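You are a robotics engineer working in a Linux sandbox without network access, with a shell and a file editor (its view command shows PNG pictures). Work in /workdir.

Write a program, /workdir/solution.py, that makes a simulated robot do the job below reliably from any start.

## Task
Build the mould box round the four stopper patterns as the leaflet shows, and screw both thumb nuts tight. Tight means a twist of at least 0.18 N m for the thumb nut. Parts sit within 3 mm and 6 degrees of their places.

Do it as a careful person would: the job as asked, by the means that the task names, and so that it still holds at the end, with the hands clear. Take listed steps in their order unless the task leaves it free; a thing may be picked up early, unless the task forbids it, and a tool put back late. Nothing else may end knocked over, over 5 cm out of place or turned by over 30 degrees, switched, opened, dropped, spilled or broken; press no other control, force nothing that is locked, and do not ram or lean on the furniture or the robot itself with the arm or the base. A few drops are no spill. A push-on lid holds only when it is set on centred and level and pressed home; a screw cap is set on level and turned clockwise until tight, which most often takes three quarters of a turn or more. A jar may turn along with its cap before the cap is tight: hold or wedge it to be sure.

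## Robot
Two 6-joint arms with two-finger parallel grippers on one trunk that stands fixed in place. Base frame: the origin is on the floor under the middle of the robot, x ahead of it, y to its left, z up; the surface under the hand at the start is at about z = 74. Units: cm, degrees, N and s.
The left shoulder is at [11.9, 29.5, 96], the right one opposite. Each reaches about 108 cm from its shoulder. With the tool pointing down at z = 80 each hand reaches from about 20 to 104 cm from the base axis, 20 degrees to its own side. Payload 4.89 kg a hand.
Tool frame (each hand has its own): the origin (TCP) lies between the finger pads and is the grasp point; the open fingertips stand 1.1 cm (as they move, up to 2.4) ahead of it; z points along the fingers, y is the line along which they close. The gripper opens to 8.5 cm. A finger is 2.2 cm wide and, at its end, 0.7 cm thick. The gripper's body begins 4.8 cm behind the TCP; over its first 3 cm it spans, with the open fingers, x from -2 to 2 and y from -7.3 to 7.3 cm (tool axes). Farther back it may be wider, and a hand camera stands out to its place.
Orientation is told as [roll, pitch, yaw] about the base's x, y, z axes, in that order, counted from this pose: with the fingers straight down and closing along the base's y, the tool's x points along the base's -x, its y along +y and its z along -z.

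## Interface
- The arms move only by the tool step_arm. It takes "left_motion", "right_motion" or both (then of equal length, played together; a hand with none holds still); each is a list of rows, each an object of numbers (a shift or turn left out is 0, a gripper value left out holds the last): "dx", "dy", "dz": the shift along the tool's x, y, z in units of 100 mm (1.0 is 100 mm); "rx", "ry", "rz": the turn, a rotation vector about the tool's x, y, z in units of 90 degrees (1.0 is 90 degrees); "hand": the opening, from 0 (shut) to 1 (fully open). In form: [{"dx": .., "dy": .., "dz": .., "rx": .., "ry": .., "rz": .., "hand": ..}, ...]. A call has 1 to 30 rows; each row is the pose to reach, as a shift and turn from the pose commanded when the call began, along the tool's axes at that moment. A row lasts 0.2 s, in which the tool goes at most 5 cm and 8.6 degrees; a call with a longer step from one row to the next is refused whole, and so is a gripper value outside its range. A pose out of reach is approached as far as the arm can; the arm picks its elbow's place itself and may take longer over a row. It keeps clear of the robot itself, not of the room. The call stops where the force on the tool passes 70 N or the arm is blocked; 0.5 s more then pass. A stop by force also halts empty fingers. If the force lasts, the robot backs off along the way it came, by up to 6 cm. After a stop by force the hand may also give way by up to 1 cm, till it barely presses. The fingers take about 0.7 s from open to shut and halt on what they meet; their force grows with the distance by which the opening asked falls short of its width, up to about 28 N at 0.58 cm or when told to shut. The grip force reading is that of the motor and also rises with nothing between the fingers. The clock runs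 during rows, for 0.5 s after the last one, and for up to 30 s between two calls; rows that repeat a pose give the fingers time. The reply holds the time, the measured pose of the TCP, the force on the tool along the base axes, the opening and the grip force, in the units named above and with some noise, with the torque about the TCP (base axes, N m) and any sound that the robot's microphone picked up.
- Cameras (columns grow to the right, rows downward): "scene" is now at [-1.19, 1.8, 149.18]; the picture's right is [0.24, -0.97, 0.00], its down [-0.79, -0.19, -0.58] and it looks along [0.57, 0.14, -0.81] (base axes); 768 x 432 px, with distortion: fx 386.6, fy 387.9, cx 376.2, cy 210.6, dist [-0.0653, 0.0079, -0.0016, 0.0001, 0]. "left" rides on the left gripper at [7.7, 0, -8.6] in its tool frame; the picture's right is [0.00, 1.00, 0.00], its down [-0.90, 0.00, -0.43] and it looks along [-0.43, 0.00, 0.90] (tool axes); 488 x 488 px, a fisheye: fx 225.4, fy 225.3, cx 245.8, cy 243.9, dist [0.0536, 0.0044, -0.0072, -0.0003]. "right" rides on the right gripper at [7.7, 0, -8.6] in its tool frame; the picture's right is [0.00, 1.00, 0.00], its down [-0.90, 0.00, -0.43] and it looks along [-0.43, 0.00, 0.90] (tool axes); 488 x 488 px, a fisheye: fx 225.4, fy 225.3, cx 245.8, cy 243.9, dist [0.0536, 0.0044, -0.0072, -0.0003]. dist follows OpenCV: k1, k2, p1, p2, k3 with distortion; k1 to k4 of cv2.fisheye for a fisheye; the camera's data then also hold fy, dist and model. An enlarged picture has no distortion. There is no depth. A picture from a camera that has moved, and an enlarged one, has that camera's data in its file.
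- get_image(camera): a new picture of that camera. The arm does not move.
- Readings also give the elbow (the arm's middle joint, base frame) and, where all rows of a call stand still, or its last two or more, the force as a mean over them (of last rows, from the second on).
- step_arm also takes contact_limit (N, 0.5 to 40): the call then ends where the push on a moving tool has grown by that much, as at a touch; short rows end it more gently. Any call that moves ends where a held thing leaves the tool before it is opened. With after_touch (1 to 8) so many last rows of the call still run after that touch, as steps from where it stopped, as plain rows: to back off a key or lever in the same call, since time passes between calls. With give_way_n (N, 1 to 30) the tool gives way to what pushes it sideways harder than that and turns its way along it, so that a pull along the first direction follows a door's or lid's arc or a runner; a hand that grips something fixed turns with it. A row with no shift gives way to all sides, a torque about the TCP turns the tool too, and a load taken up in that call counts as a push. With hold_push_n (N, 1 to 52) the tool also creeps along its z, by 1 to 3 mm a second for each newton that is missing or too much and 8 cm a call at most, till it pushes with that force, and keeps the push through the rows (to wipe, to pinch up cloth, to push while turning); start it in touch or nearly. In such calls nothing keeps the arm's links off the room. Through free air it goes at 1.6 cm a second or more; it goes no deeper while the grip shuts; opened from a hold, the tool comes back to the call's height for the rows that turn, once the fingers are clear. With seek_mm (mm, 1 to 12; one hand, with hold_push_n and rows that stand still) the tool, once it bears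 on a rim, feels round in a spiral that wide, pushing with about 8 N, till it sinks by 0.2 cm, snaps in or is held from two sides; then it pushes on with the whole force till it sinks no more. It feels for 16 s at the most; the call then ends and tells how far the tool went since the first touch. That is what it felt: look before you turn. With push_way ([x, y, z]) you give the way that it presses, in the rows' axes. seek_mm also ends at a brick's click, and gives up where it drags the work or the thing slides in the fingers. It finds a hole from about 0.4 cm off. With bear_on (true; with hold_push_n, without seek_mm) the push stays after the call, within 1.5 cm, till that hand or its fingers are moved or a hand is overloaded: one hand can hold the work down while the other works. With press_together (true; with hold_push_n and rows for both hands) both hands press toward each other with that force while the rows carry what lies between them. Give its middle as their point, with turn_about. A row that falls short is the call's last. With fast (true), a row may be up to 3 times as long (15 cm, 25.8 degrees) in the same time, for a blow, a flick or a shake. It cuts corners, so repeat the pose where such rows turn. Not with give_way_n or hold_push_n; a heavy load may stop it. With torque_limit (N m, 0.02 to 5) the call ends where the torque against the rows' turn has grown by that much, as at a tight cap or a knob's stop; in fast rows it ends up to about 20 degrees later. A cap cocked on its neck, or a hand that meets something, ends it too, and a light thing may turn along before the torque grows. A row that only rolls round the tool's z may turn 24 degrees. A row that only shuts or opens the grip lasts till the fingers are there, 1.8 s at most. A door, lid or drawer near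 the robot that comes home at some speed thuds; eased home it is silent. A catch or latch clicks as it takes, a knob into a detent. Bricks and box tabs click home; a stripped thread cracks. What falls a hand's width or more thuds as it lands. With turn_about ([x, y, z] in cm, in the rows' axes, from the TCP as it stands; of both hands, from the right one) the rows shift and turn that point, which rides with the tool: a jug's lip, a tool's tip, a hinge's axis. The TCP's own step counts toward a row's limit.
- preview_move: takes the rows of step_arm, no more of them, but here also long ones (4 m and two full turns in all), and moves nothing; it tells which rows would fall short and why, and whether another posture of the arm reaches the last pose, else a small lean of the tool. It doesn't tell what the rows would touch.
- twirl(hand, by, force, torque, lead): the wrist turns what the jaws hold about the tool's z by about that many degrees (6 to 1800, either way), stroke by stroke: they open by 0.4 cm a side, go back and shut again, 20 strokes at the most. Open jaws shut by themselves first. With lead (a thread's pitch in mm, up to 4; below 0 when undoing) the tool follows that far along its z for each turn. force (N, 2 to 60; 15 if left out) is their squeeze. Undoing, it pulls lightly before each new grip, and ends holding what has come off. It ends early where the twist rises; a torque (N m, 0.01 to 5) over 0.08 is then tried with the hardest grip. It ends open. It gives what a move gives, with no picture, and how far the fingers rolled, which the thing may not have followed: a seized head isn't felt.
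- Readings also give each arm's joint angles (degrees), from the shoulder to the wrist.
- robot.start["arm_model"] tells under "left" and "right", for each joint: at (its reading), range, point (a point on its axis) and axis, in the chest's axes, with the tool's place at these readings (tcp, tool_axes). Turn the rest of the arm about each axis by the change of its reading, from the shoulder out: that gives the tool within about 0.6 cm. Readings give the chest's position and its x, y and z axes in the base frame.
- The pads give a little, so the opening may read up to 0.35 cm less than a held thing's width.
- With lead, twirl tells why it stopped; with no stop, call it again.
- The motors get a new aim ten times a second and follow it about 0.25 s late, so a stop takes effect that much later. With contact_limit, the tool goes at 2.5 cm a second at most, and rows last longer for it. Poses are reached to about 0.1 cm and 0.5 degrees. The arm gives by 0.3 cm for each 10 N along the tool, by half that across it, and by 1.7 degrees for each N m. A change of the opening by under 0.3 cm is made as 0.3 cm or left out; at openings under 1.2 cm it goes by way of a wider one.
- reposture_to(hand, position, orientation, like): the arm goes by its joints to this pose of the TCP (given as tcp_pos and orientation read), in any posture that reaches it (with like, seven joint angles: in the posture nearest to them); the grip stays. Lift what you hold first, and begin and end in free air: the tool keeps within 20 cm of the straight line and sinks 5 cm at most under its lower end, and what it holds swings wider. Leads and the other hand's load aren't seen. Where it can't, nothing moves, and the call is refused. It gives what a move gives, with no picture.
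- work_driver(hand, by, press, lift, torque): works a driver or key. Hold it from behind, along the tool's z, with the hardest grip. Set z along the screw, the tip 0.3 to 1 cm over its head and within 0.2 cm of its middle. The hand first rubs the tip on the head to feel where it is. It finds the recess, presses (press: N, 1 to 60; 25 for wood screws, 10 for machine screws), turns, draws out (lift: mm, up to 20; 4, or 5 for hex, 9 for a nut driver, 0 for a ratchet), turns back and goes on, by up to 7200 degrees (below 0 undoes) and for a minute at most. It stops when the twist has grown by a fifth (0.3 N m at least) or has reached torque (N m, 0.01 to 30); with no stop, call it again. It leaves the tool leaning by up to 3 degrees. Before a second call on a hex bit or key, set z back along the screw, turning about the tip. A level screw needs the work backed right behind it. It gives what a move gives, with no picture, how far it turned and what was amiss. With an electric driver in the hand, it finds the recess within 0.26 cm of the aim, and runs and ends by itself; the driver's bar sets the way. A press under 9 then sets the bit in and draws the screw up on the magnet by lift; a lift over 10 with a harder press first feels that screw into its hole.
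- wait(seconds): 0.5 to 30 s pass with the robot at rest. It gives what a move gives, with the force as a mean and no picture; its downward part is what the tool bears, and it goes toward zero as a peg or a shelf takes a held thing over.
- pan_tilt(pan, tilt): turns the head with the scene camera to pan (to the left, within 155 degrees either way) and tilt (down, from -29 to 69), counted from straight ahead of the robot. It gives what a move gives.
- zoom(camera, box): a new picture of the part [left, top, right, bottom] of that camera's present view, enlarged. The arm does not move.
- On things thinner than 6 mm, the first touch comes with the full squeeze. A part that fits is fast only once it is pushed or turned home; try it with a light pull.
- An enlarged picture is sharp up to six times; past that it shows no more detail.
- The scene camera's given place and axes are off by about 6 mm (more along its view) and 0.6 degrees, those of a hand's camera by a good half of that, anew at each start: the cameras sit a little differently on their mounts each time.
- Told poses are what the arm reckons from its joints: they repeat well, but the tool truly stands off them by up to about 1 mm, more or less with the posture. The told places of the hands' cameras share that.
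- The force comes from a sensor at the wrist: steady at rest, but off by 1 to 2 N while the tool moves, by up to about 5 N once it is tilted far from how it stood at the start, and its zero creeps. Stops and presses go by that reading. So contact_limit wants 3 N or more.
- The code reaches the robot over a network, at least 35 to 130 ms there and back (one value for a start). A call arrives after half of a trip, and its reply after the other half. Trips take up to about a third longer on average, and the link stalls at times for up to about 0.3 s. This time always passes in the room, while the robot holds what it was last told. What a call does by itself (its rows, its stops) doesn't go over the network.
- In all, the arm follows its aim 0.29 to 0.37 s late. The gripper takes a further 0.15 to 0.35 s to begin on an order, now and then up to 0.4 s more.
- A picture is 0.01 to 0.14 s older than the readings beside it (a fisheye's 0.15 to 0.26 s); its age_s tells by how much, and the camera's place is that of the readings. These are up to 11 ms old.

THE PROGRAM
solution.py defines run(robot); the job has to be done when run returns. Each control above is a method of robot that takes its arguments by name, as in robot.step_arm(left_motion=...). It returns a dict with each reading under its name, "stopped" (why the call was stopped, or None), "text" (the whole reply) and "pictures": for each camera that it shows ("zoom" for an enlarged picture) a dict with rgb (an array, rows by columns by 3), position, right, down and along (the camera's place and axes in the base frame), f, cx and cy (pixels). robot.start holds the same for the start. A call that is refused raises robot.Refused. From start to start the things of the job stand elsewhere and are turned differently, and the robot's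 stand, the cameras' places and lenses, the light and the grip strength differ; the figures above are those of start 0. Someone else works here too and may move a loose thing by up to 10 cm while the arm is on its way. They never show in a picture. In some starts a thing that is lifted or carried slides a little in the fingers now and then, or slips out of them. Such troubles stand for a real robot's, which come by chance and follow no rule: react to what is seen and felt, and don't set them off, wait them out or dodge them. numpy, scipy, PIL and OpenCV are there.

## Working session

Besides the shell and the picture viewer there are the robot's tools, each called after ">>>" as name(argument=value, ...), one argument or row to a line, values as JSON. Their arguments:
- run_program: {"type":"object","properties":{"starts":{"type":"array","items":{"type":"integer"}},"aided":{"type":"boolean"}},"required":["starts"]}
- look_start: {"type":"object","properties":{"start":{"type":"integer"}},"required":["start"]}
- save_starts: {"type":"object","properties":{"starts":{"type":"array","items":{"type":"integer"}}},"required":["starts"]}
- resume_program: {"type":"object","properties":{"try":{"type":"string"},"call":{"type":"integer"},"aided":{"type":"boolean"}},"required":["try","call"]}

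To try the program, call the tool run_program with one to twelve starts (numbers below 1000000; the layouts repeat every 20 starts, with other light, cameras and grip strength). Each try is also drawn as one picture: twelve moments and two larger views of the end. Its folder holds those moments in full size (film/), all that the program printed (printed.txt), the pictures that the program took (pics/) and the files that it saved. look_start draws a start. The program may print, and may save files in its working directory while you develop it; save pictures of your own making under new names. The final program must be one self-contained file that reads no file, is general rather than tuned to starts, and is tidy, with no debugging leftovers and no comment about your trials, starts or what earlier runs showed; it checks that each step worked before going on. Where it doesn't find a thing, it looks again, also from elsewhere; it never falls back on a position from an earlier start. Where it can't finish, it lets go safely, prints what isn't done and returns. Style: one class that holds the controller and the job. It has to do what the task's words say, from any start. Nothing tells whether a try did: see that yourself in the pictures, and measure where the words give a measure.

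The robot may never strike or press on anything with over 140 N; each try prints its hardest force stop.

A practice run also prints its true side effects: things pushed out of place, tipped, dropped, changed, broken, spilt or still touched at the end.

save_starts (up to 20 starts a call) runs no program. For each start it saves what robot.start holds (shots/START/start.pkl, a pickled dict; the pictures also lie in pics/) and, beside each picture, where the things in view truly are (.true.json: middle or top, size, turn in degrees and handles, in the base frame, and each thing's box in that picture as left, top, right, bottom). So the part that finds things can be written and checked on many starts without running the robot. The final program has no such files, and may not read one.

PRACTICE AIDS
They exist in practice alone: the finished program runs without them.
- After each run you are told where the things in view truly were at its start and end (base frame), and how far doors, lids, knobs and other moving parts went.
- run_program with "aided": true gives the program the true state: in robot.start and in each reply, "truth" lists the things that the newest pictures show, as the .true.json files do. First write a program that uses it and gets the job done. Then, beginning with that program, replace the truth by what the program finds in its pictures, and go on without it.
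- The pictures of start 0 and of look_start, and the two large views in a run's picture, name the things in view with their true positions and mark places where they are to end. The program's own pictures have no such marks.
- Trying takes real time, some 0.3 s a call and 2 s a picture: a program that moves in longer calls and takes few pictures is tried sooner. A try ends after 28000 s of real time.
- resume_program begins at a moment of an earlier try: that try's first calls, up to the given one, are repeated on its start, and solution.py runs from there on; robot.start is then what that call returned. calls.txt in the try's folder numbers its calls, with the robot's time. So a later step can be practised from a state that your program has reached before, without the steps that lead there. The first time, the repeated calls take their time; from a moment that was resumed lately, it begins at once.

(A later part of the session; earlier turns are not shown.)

```bash
cd /workdir; head -40 runs/035_start50/calls.txt; ls runs/035_start50/pics | tail -12; for s in 9000 9001 9002 9003 9004 9005 9006 9007 9008 9009 8015; do echo == $s; sed -n 84,92p runs/035_start$s/calls.txt | tr '\n' ';'; echo; done; ls -la runs/035_start50; free -m
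```

```text
1 3.9 s step_arm
2 7.3 s step_arm
3 8.3 s step_arm
4 8.4 s zoom
5 10.3 s step_arm
6 10.3 s zoom
7 12.0 s step_arm
8 12.0 s zoom
9 13.5 s step_arm
10 13.5 s zoom
11 15.6 s step_arm
12 15.6 s zoom
13 17.1 s step_arm
14 17.1 s zoom
15 19.0 s step_arm
16 19.0 s zoom
17 20.9 s step_arm
18 20.9 s zoom
19 23.0 s step_arm
20 23.0 s zoom
21 24.9 s step_arm
22 24.9 s zoom
23 26.7 s step_arm
24 26.8 s zoom
25 28.2 s step_arm
26 28.3 s zoom
27 33.1 s step_arm
28 36.0 s step_arm
29 37.0 s step_arm
30 37.1 s zoom
31 38.9 s step_arm
32 39.0 s zoom
33 40.6 s step_arm
34 40.7 s zoom
35 42.1 s step_arm
36 42.2 s zoom
37 44.0 s step_arm
38 44.1 s zoom
39 45.6 s step_arm
40 45.6 s zoom
090_zoom.json
090_zoom.png
093_zoom.json
093_zoom.png
095_zoom.json
095_zoom.png
098_zoom.json
098_zoom.png
100_zoom.json
100_zoom.png
103_zoom.json
103_zoom.png
== 9000
84 142.6 s step_arm;85 142.8 s zoom;86 156.0 s step_arm;87 156.4 s zoom;88 160.5 s step_arm;89 160.8 s zoom;90 162.8 s step_arm;91 165.0 s step_arm;92 167.0 s step_arm;
== 9001
84 131.5 s step_arm;85 131.6 s zoom;86 147.9 s step_arm;87 152.9 s step_arm;88 153.0 s zoom;89 156.7 s step_arm;90 157.3 s zoom;91 159.4 s step_arm;92 161.5 s step_arm;
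== 9002
84 135.5 s step_arm;85 135.6 s zoom;86 151.7 s step_arm;87 155.8 s step_arm;88 155.9 s zoom;89 159.7 s step_arm;90 160.2 s zoom;91 162.4 s step_arm;92 164.7 s step_arm;
== 9003
84 131.4 s step_arm;85 131.6 s zoom;86 136.2 s step_arm;87 140.7 s step_arm;88 141.2 s zoom;89 145.2 s step_arm;90 145.4 s zoom;91 147.4 s step_arm;92 149.4 s step_arm;
== 9004
84 136.8 s step_arm;85 137.0 s zoom;86 152.7 s step_arm;87 158.0 s step_arm;88 158.1 s zoom;89 161.9 s step_arm;90 162.4 s zoom;91 164.6 s step_arm;92 166.8 s step_arm;
== 9005
84 133.6 s step_arm;85 134.2 s zoom;86 155.9 s step_arm;87 161.0 s step_arm;88 161.2 s zoom;89 164.9 s step_arm;90 165.3 s zoom;91 167.1 s step_arm;92 169.2 s step_arm;
== 9006
84 149.7 s step_arm;85 150.2 s zoom;86 171.1 s step_arm;87 171.6 s zoom;88 175.7 s step_arm;89 176.0 s zoom;90 178.0 s step_arm;91 180.2 s step_arm;92 182.1 s step_arm;
== 9007
84 132.7 s step_arm;85 132.8 s zoom;86 137.7 s step_arm;87 141.4 s step_arm;88 142.0 s zoom;89 145.8 s step_arm;90 146.0 s zoom;91 148.0 s step_arm;92 150.1 s step_arm;
== 9008
84 131.4 s step_arm;85 131.4 s zoom;86 147.8 s step_arm;87 151.8 s step_arm;88 151.9 s zoom;89 155.7 s step_arm;90 156.1 s zoom;91 158.2 s step_arm;92 160.4 s step_arm;
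== 9009
84 146.8 s step_arm;85 147.4 s zoom;86 166.9 s step_arm;87 167.3 s zoom;88 171.2 s step_arm;89 171.4 s zoom;90 173.5 s step_arm;91 175.6 s step_arm;92 177.1 s step_arm;
== 8015
84 132.2 s step_arm;85 132.3 s zoom;86 136.8 s step_arm;87 140.6 s step_arm;88 141.0 s zoom;89 145.1 s step_arm;90 145.3 s zoom;91 147.3 s step_arm;92 149.3 s step_arm;
total 1472
drwxr-xr-x   4 agent agent    4096 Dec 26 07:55 .
drwxr-xr-x 169 agent agent    4096 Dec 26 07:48 ..
-rw-r--r--   1 agent agent    1456 Jan  1  1970 calls.txt
drwxr-xr-x   2 agent agent    4096 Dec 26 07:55 film
-rw-r--r--   1 agent agent 1373989 Jan  1  1970 film.png
drwxr-xr-x   2 agent agent    4096 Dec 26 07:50 pics
-rw-r--r--   1 agent agent       0 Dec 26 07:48 printed.txt
-rw-r--r--   1 agent agent  109607 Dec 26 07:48 solution.py
               total        used        free      shared  buff/cache   available
Mem:            3984         470        3318          13         491        3514
Swap:              0           0           0
```

View /workdir/runs/035_start50/film.png

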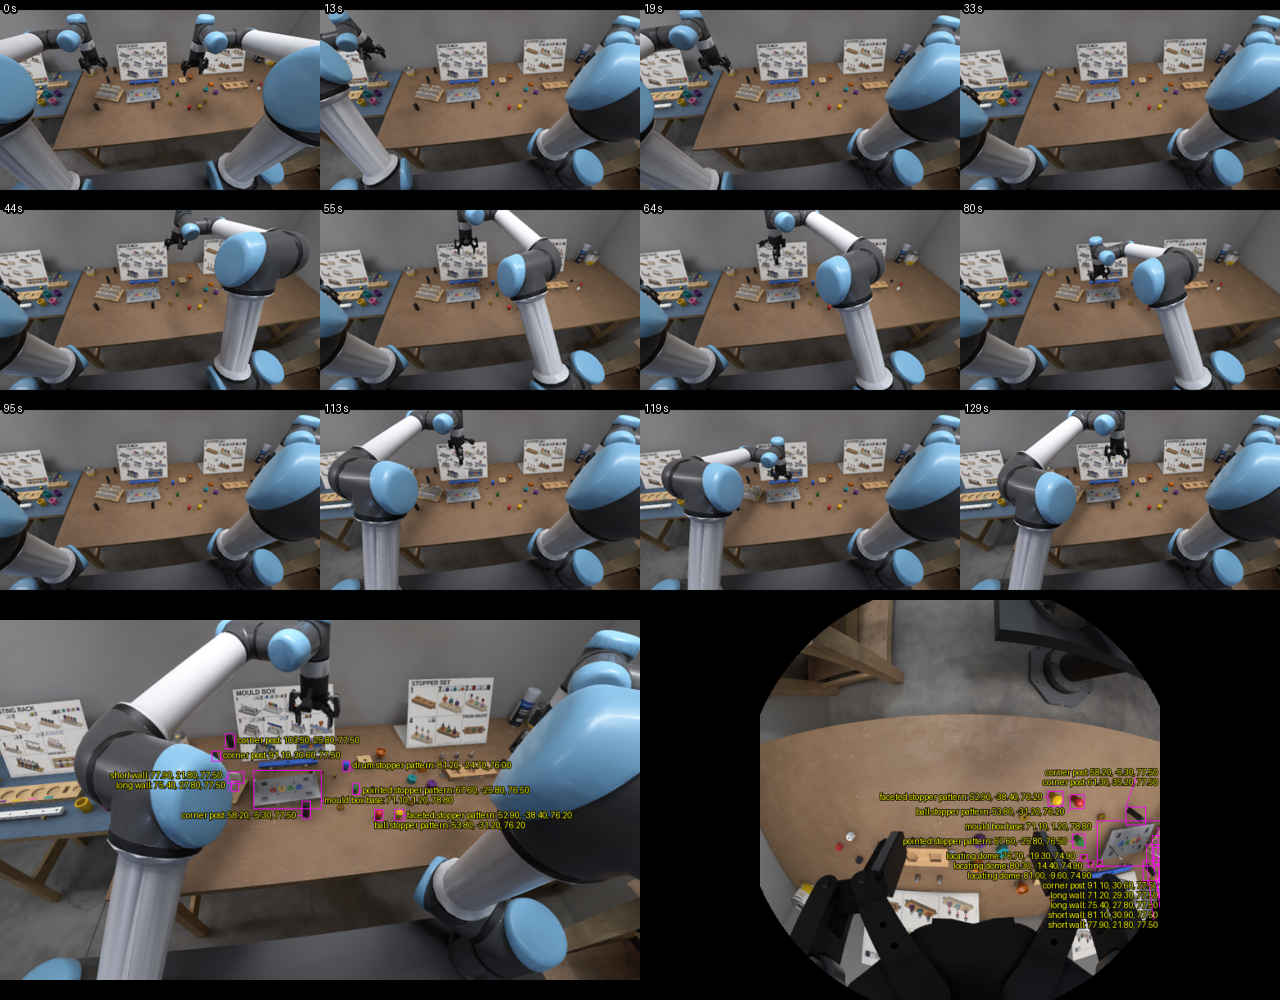

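```bash
cd /workdir; grep -n "    def \|^def \|^class " solution.py
```

```text
25:def turn(vector):
29:def turn_vector(matrix):
33:def pose(place=(0, 0, 0), axes=np.eye(3)):
39:def upright(x, y, z, yaw=0.0):
43:def nudge(step):
48:def step_of(frame):
52:def rigid(frame):
57:def raised(frame, height):
61:def inverse(frame):
65:def carry(frame, points):
69:def yaw_of(frame):
73:def tilt_of(frame):
77:def wrap(angle, period=360.0):
81:def gap(first, second):
86:def circle(radius, z, x=0.0, y=0.0, count=40):
91:def rectangle(half_x, half_y, z, x=0.0, y=0.0):
96:def lathe(profile, x=0.0, y=0.0, count=40):
101:def block(half_x, half_y, low, high, x=0.0, y=0.0, bevel=0.0):
121:def shape(name, colour, solids, marks=(), bores=(), fold=0, foot=0.0, pinch=(0, 0, 0), rests=(0, 87), tilts=None):
138:def wall(name, half, pinch):
143:def octagon(profile):
187:def placed(kind, frame):
191:def solids_of(things):
195:def middle_of(kind, frame):
199:def heights(kind, frame):
203:def turned(kind, vector):
208:def on_table(kind, frame):
212:def levelled(kind, frame):
219:def spins(kind):
225:def is_home(kind, place, frame):
231:def leaflet(colours):
237:    def seat(kind, x, y, z, depth, yaw=0.0, turns=(0, 180), aside=0.0, roomy=False):
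262:def other_side(side):
266:def tip_reach(opening):
271:def finger_solids(opening):
288:def edge_points(solid, spacing=1.0):
297:def hand_points(opening):
302:def box_points(low, high, spacing):
309:def pad_points(opening):
315:def hand_pose(place, yaw, lean=0.0):
320:def posture(side, tool):
338:def reachable(side, tool):
343:def strain(side, tool):
350:def crowding(room):
355:def pinching(room):
360:def pulled_in(side, tool):
371:def between(side, start, goal, stride=4.0):
381:def route(side, start, goal, z, back):
393:def pinch_pose(kind, slant, pitch=0.0, aside=0.0):
404:def edge_pinch(kind):
410:def fingertips(opening):
414:def grasp_of(width, cost=0.0, **others):
425:def grasps(kind, frame):
441:def pinch_lines(kind):
455:def lays(kind, grip):
457:    def askew(rest):
465:def rough_grasps(kind, frame):
487:def pressing_poses(kind, frame):
497:def squared(kind, frame):
506:def is_aloft(kind, frame):
511:def gripping_pose(kind, frame, grasp, pinch):
521:def off_table(tool, opening):
527:def drawn_back(tool, distance):
533:def meeting(kind, giver, taker, grip):
551:def slide_spread(kind):
556:def threading(kind, depth):
571:def ramp(value, start, end):
575:def tones_of(rgb):
581:def usual_tone(rgb):
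587:def table_tone(rgb, usual):
595:def roughness(image):
599:def dip(view, image):
605:def colour_score(view, colour):
628:def project(view, points):
633:def point_at(view, pixel, z):
640:def paint(mask, outlines):
647:def cover(view, solids):
654:def hide(view, solids):
659:def hide_nearer(view, solids, point):
666:def pick_pixels(image, pixels):
671:def match(view, kind, frame, slack):
706:def along_loop(loop, flat, spacing):
718:def outside(outline, pixels):
726:def trace(view, kind, frame, spacing=4.0):
729:    def flat(points):
754:def find_edges(view, kind, frame, radius):
780:def fit(views, kind, frame, spread, search=0.25, base_axes=False):
816:def fit_along(views, kind, frame, spread, reach, **options):
818:    def merit(option):
831:def remeasure(view, kind, frame):
850:def fit_plate(views, frame):
860:def calibrate(groups, frame):
873:    def misses(guess):
889:def ring_colours(views, frame):
901:def read_rings(views, frame):
918:def from_above(view, image, z):
928:def colour_map(views, colour, levels, least=0.7):
938:def footprint(solids, margin=0.0):
946:def candidates(views, kind, count, where=None):
952:def covered_map(views, z):
958:def best_places(evidence, kind, count, where):
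979:def confirm(views, kind, frame, slack=0.5):
992:def carve(views, known):
1015:def tops_of(height, solids):
1023:def relief(height, solids):
1030:def cells_of(points):
1035:def clearance(ranges, points):
1041:def facets(things, point, radius):
1054:def depth_clear(bounds, points):
1060:def drag_ways(kind, frame, bounds, ranges, unknown):
1076:def arm_clearance(ranges, side, tool, points):
1083:def best_route(ranges, side, start, goal, points):
1096:def make_view(picture, tone, opening, correction):
1108:def camera_pose(picture):
1113:def find_parts(views, wanted, taken):
1135:def find_rack(views, taken):
1150:def search_cells(views, known, height):
1165:def patches(views, kind, count, where, tops):
1178:def triangulate(views, kind, frame, slack):
1194:def lying_poses(views, kind, point):
1210:def panel_poses(view, kind):
1232:def nearest_views(views, place):
1239:def agreement(view, kind, frame):
1246:def rate(views, kind, frame, solids, reach, sway=10):
1267:def distinct(kind, finds):
1276:def locate(views, kind, where, height, known, guesses):
1281:    def possible(frame, play):
1321:class MouldBuilder:
1327:    def __init__(self, robot):
1343:    def tool(self, side=None):
1348:    def opening(self):
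1351:    def take(self, reply, aim=None):
1367:    def step(self, shifts, opening=None, **options):
1376:    def follow(self, path, opening=None, rest=0, **options):
1392:    def move(self, goal, stride=4.0, **options):
1396:    def lift(self, height, stride=0.6, **options):
1399:    def press(self, force, rows=6, **options):
1403:    def set_opening(self, opening):
1406:    def built(self):
1409:    def loose(self, but=None):
1412:    def known(self, but=None):
1416:    def relief(self, but=None):
1419:    def held_solids(self):
1422:    def hand_and_load(self, opening):
1427:    def travel(self, goal, opening=None):
1442:    def park(self):
1445:    def take_turn(self, side):
1452:    def look(self, point, radius):
1471:    def scan(self):
1483:    def views_round(self, point, radius):
1495:    def survey(self):
1517:    def calibrate(self, side):
1533:    def measure(self, part):
1545:    def measure_plate(self, seat):
1558:    def find_plate_again(self):
1572:    def locate(self, views, kind, guesses, least):
1577:    def find_again(self, kind, trail=None, guesses=()):
1594:    def look_at_held(self):
1600:    def fit_held(self, view, guess, spread, search=0.35):
1605:    def hold(self, grip, width, askew):
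1611:    def note_grip(self):
1622:    def check_grip(self):
1634:    def inspect(self, seat):
1651:    def place_option(self, seat, side, grasp):
1667:    def effort(self, side, tool):
1675:    def plan(self, seat, part, ranges):
1693:    def plan_roughly(self, seat, part):
1719:    def plan_drag(self, seat, part):
1738:    def choose(self, seats, parts):
1740:        def cheapest(plans):
1761:    def free_spot(self):
1784:    def approach(self, plan):
1786:        def over(height):
1805:    def lower(self, goal, **options):
1812:    def feel_ground(self, tool, grasp):
1822:    def drag(self, plan):
1836:    def fetch(self, plan):
1858:    def release(self):
1864:    def hand_over(self):
1891:    def touch_down(self):
1908:    def set_down(self):
1918:    def deliver(self, seat, spot):
1920:        def goal():
1923:        def ready():
1951:    def short_of(self, goal):
1954:    def insert(self, seat, goal):
1967:    def slide_in(self, seat, spot):
1982:    def twirl(self, by, torque):
1992:    def screw_on(self, seat, goal):
2005:    def reach_nut(self, seat):
2007:        def tool():
2023:    def tighten(self, seats):
2040:    def install(self, seats):
2052:    def wind_up(self):
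2063:    def fill(self, seats):
2083:    def finish(self):
2101:    def run(self):
2116:def run(robot):
```

```bash
cd /workdir; sed -n 565,1110p solution.py
```

```text
# ---------------------------------------------------------------------- pictures

BROWN = np.array([0.19, -0.18, 0.0])    # the tone that the table is given in every view


def ramp(value, start, end):
    return np.clip((value - start) / (end - start), 0, 1)


def tones_of(rgb):
    """The logs of a picture's red over its green, of its blue over its green, and of its green."""
    red, green, blue = np.moveaxis(np.log(np.float32(rgb) + 6), 2, 0)
    return np.array([red - green, blue - green, green])


def usual_tone(rgb):
    """The table's tone under a camera's colour cast, from a picture that looks down on it past the fingers."""
    size = len(rgb)
    return np.median(tones_of(cv2.blur(rgb, (5, 5))[size // 5:4 * size // 7, size // 4:3 * size // 4]), axis=(1, 2))


def table_tone(rgb, usual):
    """The table's tone in a picture, or None where little of the table shows."""
    tones = tones_of(cv2.blur(rgb, (5, 5))[::4, ::4])
    red, blue = tones[0] - usual[0], tones[1] - usual[1]
    brown = (np.abs(red - 0.07) < 0.19) & (np.abs(blue + 0.06) < 0.17) & (np.abs(red + blue) < 0.14) & (tones[2] > 3.7)
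    return np.median(tones[:, brown], axis=1) if brown.mean() > 0.25 else None


def roughness(image):
    return np.sqrt(np.maximum(cv2.blur(image * image, (5, 5)) - cv2.blur(image, (5, 5)) ** 2, 0))


def dip(view, image):
    """How far each pixel lies below what is round it, for spots as small as the parts."""
    size = int(np.clip(4.5 * view.focal / max(view.told[2, 3] - TABLE - 8, 8), 15, 400))
    return cv2.morphologyEx(image, cv2.MORPH_BLACKHAT, np.ones((size, size), np.uint8))


def colour_score(view, colour):
    """How well each pixel has the colour, from 0 to 1, judged against the table's tone."""
    if colour not in view.scores:
        red, blue, light = view.tones
        warmth, edge = red - blue, red - 0.32 + 0.17 * blue
        view.scores[colour] = {
            "red": lambda: ramp(red, 0.4, 0.65) * ramp(blue, -0.55, -0.35) * ramp(blue, 0.3, 0.15),
            "green": lambda: ramp(red, -0.05, -0.3) * ramp(blue, -0.05, -0.2),
            "blue": lambda: ramp(blue, 0.2, 0.36) * ramp(red, 0.1, -0.05),
            "orange": lambda: ramp(edge, -0.08, 0.02) * ramp(blue, -0.25, -0.45),
            "yellow": lambda: ramp(edge, 0.04, -0.04) * ramp(red, -0.25, -0.1) * np.maximum(
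                ramp(blue, -0.45, -0.7), ramp(blue, -0.2, -0.3) * ramp(light, 0.65, 0.8)),
            "black": lambda: (ramp(np.hypot(red, blue), 0.5, 0.35)
                              * np.maximum(ramp(light, -0.45, -0.8), ramp(warmth, 0.2, 0.1) * ramp(light, 0.25, 0.05))
                              * ramp(dip(view, cv2.blur(light + 1.5 * warmth, (3, 3))), 0.3, 0.6)),
            "white": lambda: (ramp(np.hypot(red, blue), 0.24, 0.14) * ramp(light, -0.5, -0.25)),
            "table": lambda: (ramp(warmth, 0.08, 0.14) * ramp(warmth, 0.62, 0.54)
                              * ramp(np.abs(red + blue), 0.12, 0.08)
                              * ramp(light, -0.9, -0.7) * ramp(light, 0.5, 0.4) * ramp(roughness(light), 0.13, 0.08)),
        }[colour]().astype(np.float32)
    return view.scores[colour]


def project(view, points):
    local = carry(view.sight, points)
    return view.focal * local[..., :2] / np.maximum(local[..., 2:], 1.0) + view.centre


def point_at(view, pixel, z):
    """Where a pixel's ray meets the level z."""
    camera = inverse(view.sight)
    ray = camera[:3, :3] @ np.r_[(np.asarray(pixel) - view.centre) / view.focal, 1.0]
    return camera[:3, 3] + ray * (z - camera[2, 3]) / min(ray[2], -1e-3)


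def paint(mask, outlines):
    for outline in outlines:
        hull = cv2.convexHull(np.clip(outline, -2e4, 2e4).astype(np.float32))
        cv2.fillConvexPoly(mask, np.round(hull[:, 0] * 16).astype(np.int32), 1, shift=4)
    return mask


def cover(view, solids):
    """The pixels that the solids (base frame) cover, with a small rim."""
    outlines = [project(view, solid) for solid in solids if carry(view.sight, solid)[:, 2].min() > 1]
    rim = 2 * int(1.5 + view.focal / 300) + 1
    return cv2.dilate(paint(np.zeros(view.free.shape, np.uint8), outlines), np.ones((rim, rim)))


def hide(view, solids):
    """The view with the solids masked out as well."""
    return SimpleNamespace(**{**vars(view), "free": view.free * (1 - cover(view, solids))})


def hide_nearer(view, solids, point):
    """The view with those of the solids masked out that may stand in front of a point."""
    eye = inverse(view.sight)[:3, 3]
    return hide(view, [solid for solid in solids if solid[:, 2].max() > point[2] - 0.3
                       and np.linalg.norm(solid - eye, axis=1).min() < np.linalg.norm(point - eye)])


def pick_pixels(image, pixels):
    pixels = np.asarray(pixels, np.float32)
    return cv2.remap(image, pixels[..., 0], pixels[..., 1], cv2.INTER_LINEAR)


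def match(view, kind, frame, slack):
    """Slides the part's silhouette over its colour, by up to slack cm.

    Gives how well it fills the silhouette and no more (1 at best) and the shifted pose,
    or None where too little of the place shows."""
    middle = middle_of(kind, frame)
    depth = carry(view.sight, middle)[2]
    if depth < 4:
        return None
    shrink = min(1.0, min(16, 30 / slack) * depth / view.focal)
    per_cm = shrink * view.focal / depth
    outlines = [project(view, carry(frame, solid)) * shrink for solid in kind.solids]
    rim, room = int(0.45 * per_cm + 1.5), int(slack * per_cm + 1)
    low = np.floor(np.vstack(outlines).min(0)) - rim - 1
    size = (np.ceil(np.vstack(outlines).max(0)) + rim + 2 - low).astype(int)
    if size.max() > 1500 or (low + size < 0).any() or (low > shrink * np.array(view.free.shape[::-1])).any():
        return None
    inside = paint(np.zeros(size[::-1], np.uint8), [outline - low for outline in outlines])
    around = cv2.dilate(inside, cv2.getStructuringElement(cv2.MORPH_ELLIPSE, (2 * rim + 1,) * 2)) - inside
    warp = np.array([[shrink, 0, room - low[0]], [0, shrink, room - low[1]]])
    score, free = (cv2.warpAffine(image, warp, tuple(int(n) for n in size + 2 * room))
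                   for image in (colour_score(view, kind.colour), view.free))
    means, shown = [], []
    for region in (inside.astype(np.float32), around.astype(np.float32)):
        seen = cv2.matchTemplate(free, region, cv2.TM_CCORR)
        means.append(cv2.matchTemplate(score * free, region, cv2.TM_CCORR) / np.maximum(seen, 1))
        shown.append(seen / region.sum())
    if shown[0][room, room] < 0.55 or shown[1][room, room] < 0.25:
        return None
    quality = np.where((shown[0] > 0.5) & (shown[1] > 0.2), means[0] - 1.8 * means[1], -1)
    row, column = np.unravel_index(quality.argmax(), quality.shape)
    pixel = project(view, middle) + np.array([column - room, row - room]) / shrink
    return float(quality.max()), pose(point_at(view, pixel, middle[2]) - middle) @ frame


def along_loop(loop, flat, spacing):
    """Evenly spread points of a closed line and the normals of its picture there."""
    ahead = np.roll(flat, -1, 0) - flat
    length = np.linalg.norm(ahead, axis=1) + 1e-9
    marks = np.arange(spacing / 2, min(length.sum(), 6000), spacing)
    starts = np.cumsum(length) - length
    leg = np.searchsorted(starts, marks, side="right") - 1
    share = ((marks - starts[leg]) / length[leg])[:, None]
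    normal = ahead[leg][:, ::-1] * (1, -1) / length[leg, None]
    return loop[leg] * (1 - share) + np.roll(loop, -1, 0)[leg] * share, normal


def outside(outline, pixels):
    """How far the pixels lie outside the convex hull of an outline, below 0 if within."""
    corners = cv2.convexHull(outline.astype(np.float32))[:, 0]
    outward = (np.roll(corners, -1, 0) - corners)[:, ::-1] * (1, -1)
    outward /= np.linalg.norm(outward, axis=1, keepdims=True) + 1e-9
    return (pixels @ outward.T - (corners * outward).sum(1)).max(1)


def trace(view, kind, frame, spacing=4.0):
    """The points of a part where the view shows an edge, their normals in the picture,
    and whether each lies on the silhouette (its normal then points outward)."""
    def flat(points):
        return project(view, carry(frame, points))

    found, outlines = [], [flat(solid) for solid in kind.solids]
    for solid, outline in zip(kind.solids, outlines):
        hull = cv2.convexHull(outline.astype(np.float32), returnPoints=False)[:, 0]
        points, normals = along_loop(solid[hull], outline[hull], spacing)
        keep = np.ones(len(points), bool)
        for other in outlines:
            keep &= other is outline or outside(other, flat(points) + 1.5 * normals) > 1.0
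        found.append((points[keep], normals[keep], np.ones(keep.sum(), bool)))
    eye = inverse(view.sight @ frame)[2, 3]
    for mark in kind.marks:
        if eye > kind.height if mark[0, 2] > 0 else eye < 0:
            points, normals = along_loop(mark, flat(mark), spacing)
            found.append((points, normals, np.zeros(len(points), bool)))
    for far, near in (bore if eye > 0 else bore[::-1] for bore in kind.bores):
        points, normals = along_loop(far, flat(far), spacing)
        keep = outside(flat(near), flat(points)) < -1.0
        found.append((points[keep], normals[keep], np.zeros(keep.sum(), bool)))
    points, normals, outer = (np.concatenate(column) for column in zip(*found))
    shown = pick_pixels(view.free, project(view, carry(frame, points))[None])[0] > 0.99
    return points[shown], normals[shown], outer[shown]


def find_edges(view, kind, frame, radius):
    """Looks for each traced point's edge within radius pixels along its normal.

    Gives the points, the normals, the edges' pixels and a weight (0 where there is none)."""
    points, normals, outer = trace(view, kind, frame)
    if len(points) < 4:
        return np.zeros((0, 3)), np.zeros((0, 2)), np.zeros((0, 2)), np.zeros(0)
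    pixels = project(view, carry(frame, points))
    steps = np.arange(-radius - 3, radius + 3.1, 0.5)
    lines = pixels[:, None] + steps[:, None] * normals[:, None]
    tangents = normals[:, None, ::-1] * (1, -1)
    root = np.sqrt(sum(pick_pixels(view.rgb, lines + side * tangents) + 6.0 for side in (-1, 0, 1)) / 3 / view.light)
    colours = 2 * root - root.mean(2, keepdims=True)
    slope = np.linalg.norm(ndimage.gaussian_filter1d(colours, 1.5, axis=1, order=1), axis=2) * 2
    own = pick_pixels(colour_score(view, kind.colour), lines)
    drop = np.roll(own, 5, 1) - np.roll(own, -5, 1)
    merit = np.sqrt(slope) * np.where(outer[:, None], np.clip(0.35 + drop, 0.1, 1), 1)
    merit *= np.exp(-0.5 * (steps / (0.5 + radius)) ** 2) * (np.abs(steps) <= radius)
    merit *= (slope >= np.roll(slope, 1, 1)) & (slope >= np.roll(slope, -1, 1))
    merit *= pick_pixels(view.free, lines) > 0.99
    rows, best = np.arange(len(points)), np.clip(merit.argmax(1), 1, len(steps) - 2)
    before, peak, after = (slope[rows, best + i] for i in (-1, 0, 1))
    offset = steps[best] + 0.25 * np.clip((before - after) / (before - 2 * peak + after - 1e-9), -1, 1)
    return points, normals, pixels + offset[:, None] * normals, ramp(peak, 0.012, 0.04) * (merit.max(1) > 0)


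def fit(views, kind, frame, spread, search=0.25, base_axes=False):
    """Pulls a part's pose onto the edges in the views.

    spread holds how far each of its six freedoms (about its middle, in its own or the base's axes)
    may be off, search how far the edges may be. Gives the pose and the share of edges that agree,
    which is lowered where those disagree that tell how far along its x the part lies."""
    stiffness = 1 / np.maximum(np.asarray(spread, float), 1e-4) ** 2
    centre = pose((0, 0, kind.height / 2), frame[:3, :3].T if base_axes else np.eye(3))
    total, current, support = np.zeros(6), frame, 0.0
    for share in (1.0, 0.6, 0.35, 0.2, 0.0, 0.0) if views else ():
        sightings = []
        for view in views:
            depth = max(carry(view.sight, current[:3, 3])[2], 4.0)
            radius = max(2.5, share * search * view.focal / depth)
            sightings.append((view, radius, *find_edges(view, kind, current, radius)))
        for _ in range(3):
            curvature, pull, agreed, telling = np.diag(stiffness), -stiffness * total, [], []
            for view, radius, points, normals, edges, weight in sightings:
                local = carry(view.sight @ current, points)
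                miss = ((edges - project(view, carry(current, points))) * normals).sum(1)
                towards = np.c_[normals, -(normals * local[:, :2]).sum(1) / local[:, 2]]
                towards = towards * view.focal / local[:, 2:] @ (view.sight @ current @ centre)[:3, :3]
                slope = np.c_[towards, np.radians(np.cross(carry(inverse(centre), points), towards))]
                agreed.append((np.abs(miss) < 1.0 + view.focal / 1500) * (weight if kind.flat else weight > 0.5))
                telling.append((towards @ centre[0, :3]) ** 2)
                weight = weight / (1 + (3 * miss / radius) ** 2) / 4
                curvature = curvature + slope.T @ (slope * weight[:, None])
                pull = pull + slope.T @ (weight * miss)
            total = total + np.linalg.solve(curvature, pull)
            current = rigid(frame @ centre @ nudge(total) @ inverse(centre))
        agreed, telling = np.concatenate(agreed), np.concatenate(telling)
        support = np.count_nonzero(agreed) / max(len(agreed), 25)
        support = min(support, (support + telling @ agreed / (telling.sum() + 1e-9)) / 2)
    return current, float(support)


def fit_along(views, kind, frame, spread, reach, **options):
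    """Like fit, but a long part is also tried up to reach cm farther along either way, coarsely and then finely."""
    def merit(option):
        return option[1] - 0.06 * min(abs((inverse(frame) @ option[0])[0, 3]), 1)

    best = fit(views, kind, frame, spread, **options)
    for stride, count in ((0.5, int(reach / 0.5)), (0.15, 2)) if kind.flat and reach else ():
        start = (inverse(frame) @ best[0])[0, 3]
        for index, way in product(range(1, count + 1), (-1, 1)):
            if best[1] < 0.85:
                trial = fit(views, kind, frame @ pose((start + way * index * stride, 0, 0)), spread, **options)
                best = max(best, trial, key=merit)
    return best


def remeasure(view, kind, frame):
    """The pose of a resting part from one view of where it was, or None if it is not there.

    A part that is hidden keeps its pose."""
    tilt = tilt_of(frame)
    if tilt < 10:
        spread = (0.5, 0.5, 0.6 * (kind is FUNNEL), 3 * (kind in WALLS), 0, 8 * bool(kind.fold))
    else:
        spread = (0.5, 0.5, 0, 0, 0, 8 * (tilt < 170 or bool(kind.fold)))
    seen, support = fit_along([view], kind, frame, spread, 1.0, search=0.35, base_axes=tilt >= 10)
    if support < 0.75:
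        trial = fit([view], kind, confirm([view], kind, frame, slack=1.0)[1], spread, 0.35, base_axes=tilt >= 10)
        seen, support = max((seen, support), trial, key=lambda option: option[1])
    hit = match(view, kind, seen, 0.1)
    if support > (0.55 if kind.flat else 0.4 if hit and hit[0] > 0.3 else 0.6):
        return seen
    return None if kind.flat or match(view, kind, frame, 0.1) else frame


def fit_plate(views, frame):
    """The plate's pose and the share of its edges that agree, from a pose that may be 2 cm off."""
    best = (frame, 0.0)
    for x, y in product((0, -1.2, 1.2), repeat=2):
        if best[1] < 0.9:
            trial, _ = fit(views, PLATE, frame @ pose((x, y, 0)), (1, 1, 0.3, 0, 0, 2), search=1.0)
            best = max(best, fit(views, PLATE, trial, (0.5, 0.5, 0.3, 0, 0, 1), 0.4), key=lambda option: option[1])
    return best


def calibrate(groups, frame):
    """Finds from views of the base plate how the camera truly sits on its mount.

    Within a group of views only the wrist has rolled, so they share the arm's own small error.
    Gives the camera's correction, the plate's pose and the share of edges that agree."""
    sightings = []
    for group, views in enumerate(groups):
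        for view in views:
            seen, support = fit_plate([view], frame)
            sightings += [(group, view, *find_edges(view, PLATE, seen, 2.5))] * (support > 0.75)
    if len(sightings) < 7:
        raise LookupError("the base plate could not be measured")

    def misses(guess):
        found = []
        for group, view, points, normals, edges, weight in sightings:
            plate = pose(guess[9:].reshape(-1, 3)[group]) @ frame @ upright(*guess[6:8], 0, guess[8])
            trial = SimpleNamespace(sight=inverse(view.told @ nudge(guess[:6])), focal=view.focal, centre=view.centre)
            found.append(((edges - project(trial, carry(plate, points))) * normals).sum(1)[weight > 0.3])
        return np.concatenate(found)

    guess = np.zeros(9 + 3 * len(groups))
    for scale in (5.0, 0.4):
        guess = least_squares(lambda step: np.r_[scale * np.arcsinh(misses(step) / scale), 2 * step[:6],
                                                 15 * step[9:]], guess).x
    agreed = np.abs(misses(guess)) < 1.0
    return guess[:6], frame @ upright(*guess[6:8], 0, guess[8]), agreed.sum() / max(len(agreed), 100)


def ring_colours(views, frame):
    """How well each ring of the plate (rows) shows each pattern's colour (columns)."""
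    shares = np.zeros((len(RING_X), len(PATTERNS)))
    for row, x in enumerate(RING_X):
        spots = [(view, project(view, carry(frame, circle(1.0, DECK, x)))[None]) for view in views]
        shown = sum(pick_pixels(view.free, spot).sum() for view, spot in spots)
        for column, colour in enumerate(PATTERNS):
            shares[row, column] = sum(pick_pixels(colour_score(view, colour) * view.free, spot).sum()
                                      for view, spot in spots) / max(shown, 20)
    return shares


def read_rings(views, frame):
    """The colours of the plate's rings, along its x."""
    colours = [list(PATTERNS)[column] for column in ring_colours(views, frame).argmax(1)]
    if len(set(colours)) < len(PATTERNS):
        raise LookupError("the rings of the base plate could not be told apart")
    return colours


# ---------------------------------------------------------------------- maps of the table

CELL = 0.3
MAP_X, MAP_Y = np.arange(18, 122, CELL), np.arange(-66, 80, CELL)
MAP_ORIGIN = np.array([MAP_X[0], MAP_Y[0]])
LEVELS = np.array([0.6, 1.3, 1.95, 2.3, 2.9, 3.3, 3.7, 4.7, 5.4, 6.1, 6.4, 7.1, 7.9, 8.6, 9.8, 11, 13, 15, 17, 20,
                   23, 26, 29, 60])


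def from_above(view, image, z):
    """A picture laid out on the map's cells as if all that it shows were at the level z."""
    lens = np.array([[view.focal, 0, view.centre[0]], [0, view.focal, view.centre[1]], [0, 0, 1]])
    cells = np.array([[0, CELL, MAP_X[0]], [CELL, 0, MAP_Y[0]], [0, 0, z], [0, 0, 1]])
    warp = lens @ view.sight[:3] @ cells
    ahead = warp[2, 0] * np.arange(len(MAP_Y)) + warp[2, 1] * np.arange(len(MAP_X))[:, None] + warp[2, 2] > 1
    return ahead * cv2.warpPerspective(image, warp, (len(MAP_Y), len(MAP_X)),
                                       flags=cv2.INTER_LINEAR | cv2.WARP_INVERSE_MAP)


def colour_map(views, colour, levels, least=0.7):
    """For each cell, the share of the views (counted as at least so many) that show the colour there at the levels."""
    total, count = np.zeros((2, len(MAP_X), len(MAP_Y)), np.float32)
    for view in views:
        for z in levels:
            total += from_above(view, colour_score(view, colour) * view.free, z)
            count += from_above(view, view.free, z)
    return total / np.maximum(count, least * len(levels))


def footprint(solids, margin=0.0):
    """The map's cells under the solids (base frame)."""
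    mask = paint(np.zeros((len(MAP_X), len(MAP_Y)), np.uint8),
                 [((solid[:, :2] - MAP_ORIGIN) / CELL)[:, ::-1] for solid in solids])
    size = 2 * int(round(margin / CELL)) + 1
    return cv2.dilate(mask, cv2.getStructuringElement(cv2.MORPH_ELLIPSE, (size, size))) > 0


def candidates(views, kind, count, where=None):
    """The upright poses on the table at which the views best show a part's colour and plan."""
    levels = TABLE + kind.foot + kind.height * np.array([0.45, 0.7, 0.95])
    return best_places(colour_map(views, kind.colour, levels), kind, count, where)


def covered_map(views, z):
    """For each cell, how surely something at the level z hides the table from all the views."""
    seen = sum(from_above(view, view.free, z) for view in views) > 1.5
    return ramp(colour_map(views, "table", [z]), 0.33, 0) * seen


def best_places(evidence, kind, count, where):
    """The upright poses on the table at which a part's plan best fits a patch of a map."""
    half = int(np.hypot(*kind.half) / CELL + 5)
    best, best_yaw = np.full(evidence.shape, -1.0, np.float32), np.zeros(evidence.shape)
    for yaw in np.arange(0, 180, 2.5) if kind.fold == 180 else [0.0]:
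        plan = [(solid[:, :2] / CELL + half)[:, ::-1] for solid in placed(kind, upright(0, 0, 0, yaw))]
        inside = paint(np.zeros((2 * half + 1,) * 2, np.uint8), plan)
        around = cv2.dilate(inside, np.ones((9, 9))) - cv2.dilate(inside, np.ones((3, 3)))
        response = cv2.filter2D(evidence, -1, (inside / inside.sum() - around / around.sum()).astype(np.float32))
        best_yaw[response > best] = yaw
        best = np.maximum(best, response)
    if where is not None:
        best[~where] = -1
    found = []
    while len(found) < count and best.max() > 0.1:
        i, j = np.unravel_index(best.argmax(), best.shape)
        found.append(upright(MAP_X[i], MAP_Y[j], TABLE + kind.foot, best_yaw[i, j]))
        best[footprint(placed(kind, found[-1]), 1.0)] = -1
    return found


def confirm(views, kind, frame, slack=0.5):
    """How well the views together show the part near the pose, and the pose they agree on."""
    best, yaws = (0.0, frame), {45: range(-18, 19, 9), 90: range(-45, 45, 15), 180: (-2, -1, 0, 1, 2)}
    for yaw in yaws.get(kind.fold, [0]) if tilt_of(frame) < 10 else [0]:
        trial = frame @ upright(0, 0, 0, yaw)
        hits = sorted(filter(None, (match(view, kind, trial, slack) for view in views)), key=lambda hit: -hit[0])
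        hits = hits[:int(np.ceil(0.75 * len(hits)))]
        if hits and np.mean([hit[0] for hit in hits]) > best[0]:
            place = np.median([hit[1][:3, 3] for hit in hits], axis=0)
            best = (float(np.mean([hit[0] for hit in hits])), pose(place, trial[:3, :3]))
    return best


def carve(views, known):
    """The height of what stands on the table besides the known solids.

    A place is empty down to the lowest level through which the views see the table. What hides the
    table from a straight line up to its far edge is a leaflet that leans back, and then comes the wall."""
    height = np.full((len(MAP_X), len(MAP_Y)), 8.5, np.float32)
    bare = [np.maximum(colour_score(view, "table"), cover(view, known)) * view.free for view in views]
    for z in (6.0, 4.6, 3.2, 2.2, 1.2, 0.0):
        clear = sum(from_above(view, image, TABLE + z) for view, image in zip(views, bare))
        seen = sum(from_above(view, view.free, TABLE + z) for view in views)
        height[clear > np.clip(0.35 * seen, 0.5, 2.2)] = z
    height = ndimage.grey_opening(height, 3)
    patches, _ = ndimage.label(ndimage.binary_opening(height == 0, np.ones((7, 7))))
    table = patches == np.bincount(patches[patches > 0]).argmax()
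    far, span = (table * MAP_X[:, None]).max(0), int(15 / CELL)
    straight = ndimage.grey_dilation((ndimage.morphological_gradient(far, span) < 2.5) & (far > 60), span)
    behind = MAP_X[:, None] - np.maximum(far, 60)
    height = np.where(behind > 0, np.clip(np.where(straight, 2.0 * behind + 0.6, np.maximum(2.6 * behind, 8.5)), 0, 29),
                      height)
    height[MAP_X > np.percentile(far[far > 0], 85) + CELL] = 60
    return height


def tops_of(height, solids):
    """A map of heights with the solids added."""
    height = height.copy()
    for solid in solids:
        height[footprint([solid]) & (height < solid[:, 2].max() - TABLE)] = solid[:, 2].max() - TABLE
    return height


def relief(height, solids):
    """For each of the LEVELS, how far each cell is from anything that rises over the level below."""
    tops = tops_of(height, solids)
    return np.array([CELL * (cv2.distanceTransform((tops <= level).astype(np.uint8), cv2.DIST_L2, 5) - 0.5)
                     for level in np.r_[0.1, LEVELS[:-1]]])


def cells_of(points):
    cells = np.round((points[:, :2] - MAP_ORIGIN) / CELL).astype(int)
    return tuple(np.clip(cells, 0, (len(MAP_X) - 1, len(MAP_Y) - 1)).T)


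def clearance(ranges, points):
    """How far each point keeps off the things in a relief."""
    rows, columns = cells_of(points)
    return np.maximum(ranges[:, rows, columns], points[:, 2] - TABLE - LEVELS[:, None]).min(0)


def facets(things, point, radius):
    """The planes round the solids near a point, and where each solid's begin. They take in what lies under it.

    The plate and the rack are set a little lower, since the fingertips may come down on them."""
    sets = []
    for kind, frame in things:
        for solid in placed(kind, raised(frame, -0.2 * (kind in (PLATE, RACK)))):
            if np.linalg.norm(solid - point, axis=1).min() < radius or kind.size > 3.5:
                planes = ConvexHull(np.vstack([solid, solid * (1, 1, 0)])).equations
                sets.append(planes[np.unique(np.round(6 * planes[:, :3]), axis=0, return_index=True)[1]])
    return np.vstack(sets), np.cumsum([0] + [len(planes) for planes in sets[:-1]])


def depth_clear(bounds, points):
    """How far the points keep off the solids within some facets, below 0 if they are inside one."""
    planes, starts = bounds
    return np.maximum.reduceat(planes[:, :3] @ points.T + planes[:, 3:], starts).min()


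def drag_ways(kind, frame, bounds, ranges, unknown):
    """The level shifts that take a wall clear of everything, without running it into anything on the way."""
    body = carry(frame, box_points(kind.corners.min(0), kind.corners.max(0), 0.55))
    flat = on_table(kind, levelled(kind, frame))
    rim = carry(flat, box_points(kind.corners.min(0), kind.corners.max(0), 1.0))
    touch = min(depth_clear(bounds, body), 0) - 0.1
    for way in circle(1, 0, count=24) @ turn((0, 0, -yaw_of(frame))):
        for length in range(1, 24):
            if depth_clear(bounds, body + length * way) < touch or (
                    length > 1 and clearance(unknown, body + length * way).min() < 0):
                break
            if clearance(ranges, rim + length * way).min() > 2.3 and length > 2:
                yield length * way
                break


def arm_clearance(ranges, side, tool, points):
    """How far the wrist and the points (tool frame) keep off the things in a relief, and the hand off the table."""
    joints, spread = posture(side, tool).joints, carry(tool, points)
    return min(clearance(ranges, spread).min(), clearance(ranges, joints).min() - 6,
               spread[points[:, 2] < -3, 2].min() - TABLE, joints[:, 2].min() - 6 - TABLE)


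def best_route(ranges, side, start, goal, points):
    """The lowest route on which the points (tool frame) pass over all loose things and keep off the rest."""
    floor = max(TABLE + 11.4 - (points @ tool[2, :3]).min() for tool in (start, goal))
    routes = []
    for lift, back in product((0, 3, 7, 12, 18), (0, 8, 20)):
        path = route(side, start, goal, max(floor, min(start[2, 3], goal[2, 3])) + lift, back)
        rooms = np.array([arm_clearance(ranges, side, tool, points) for tool in path])
        routes.append((5 * (np.maximum(2.5 - rooms, 0) ** 3).sum() + lift / 10 + back / 10, path))
        if rooms.min() > 2.0:
            break
    return min(routes, key=lambda option: option[0])[1]


def make_view(picture, tone, opening, correction):
    """A picture with its camera, its colours against the table's tone and the hand masked out."""
    told = camera_pose(picture)
    tones = tones_of(cv2.GaussianBlur(np.float32(picture["rgb"]), (0, 0), 0.9))
    tones += np.float32(BROWN - tone)[:, None, None]
    view = SimpleNamespace(told=told, sight=inverse(told @ nudge(correction)), tool=told @ inverse(MOUNT),
                           focal=picture["f"], centre=np.array([picture["cx"], picture["cy"]]) - 0.5,
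                           rgb=picture["rgb"], light=np.exp(tone[2]), tones=tones, scores={},
                           free=np.pad(np.ones(np.subtract(tones.shape[1:], 4), np.float32), 2))
    return hide(view, [carry(view.tool, solid) for solid in finger_solids(opening) + [PALM]])


def camera_pose(picture):
    left, _, right = np.linalg.svd(np.array([picture[axis] for axis in ("right", "down", "along")]).T)
    return pose(picture["position"], left @ right)
```

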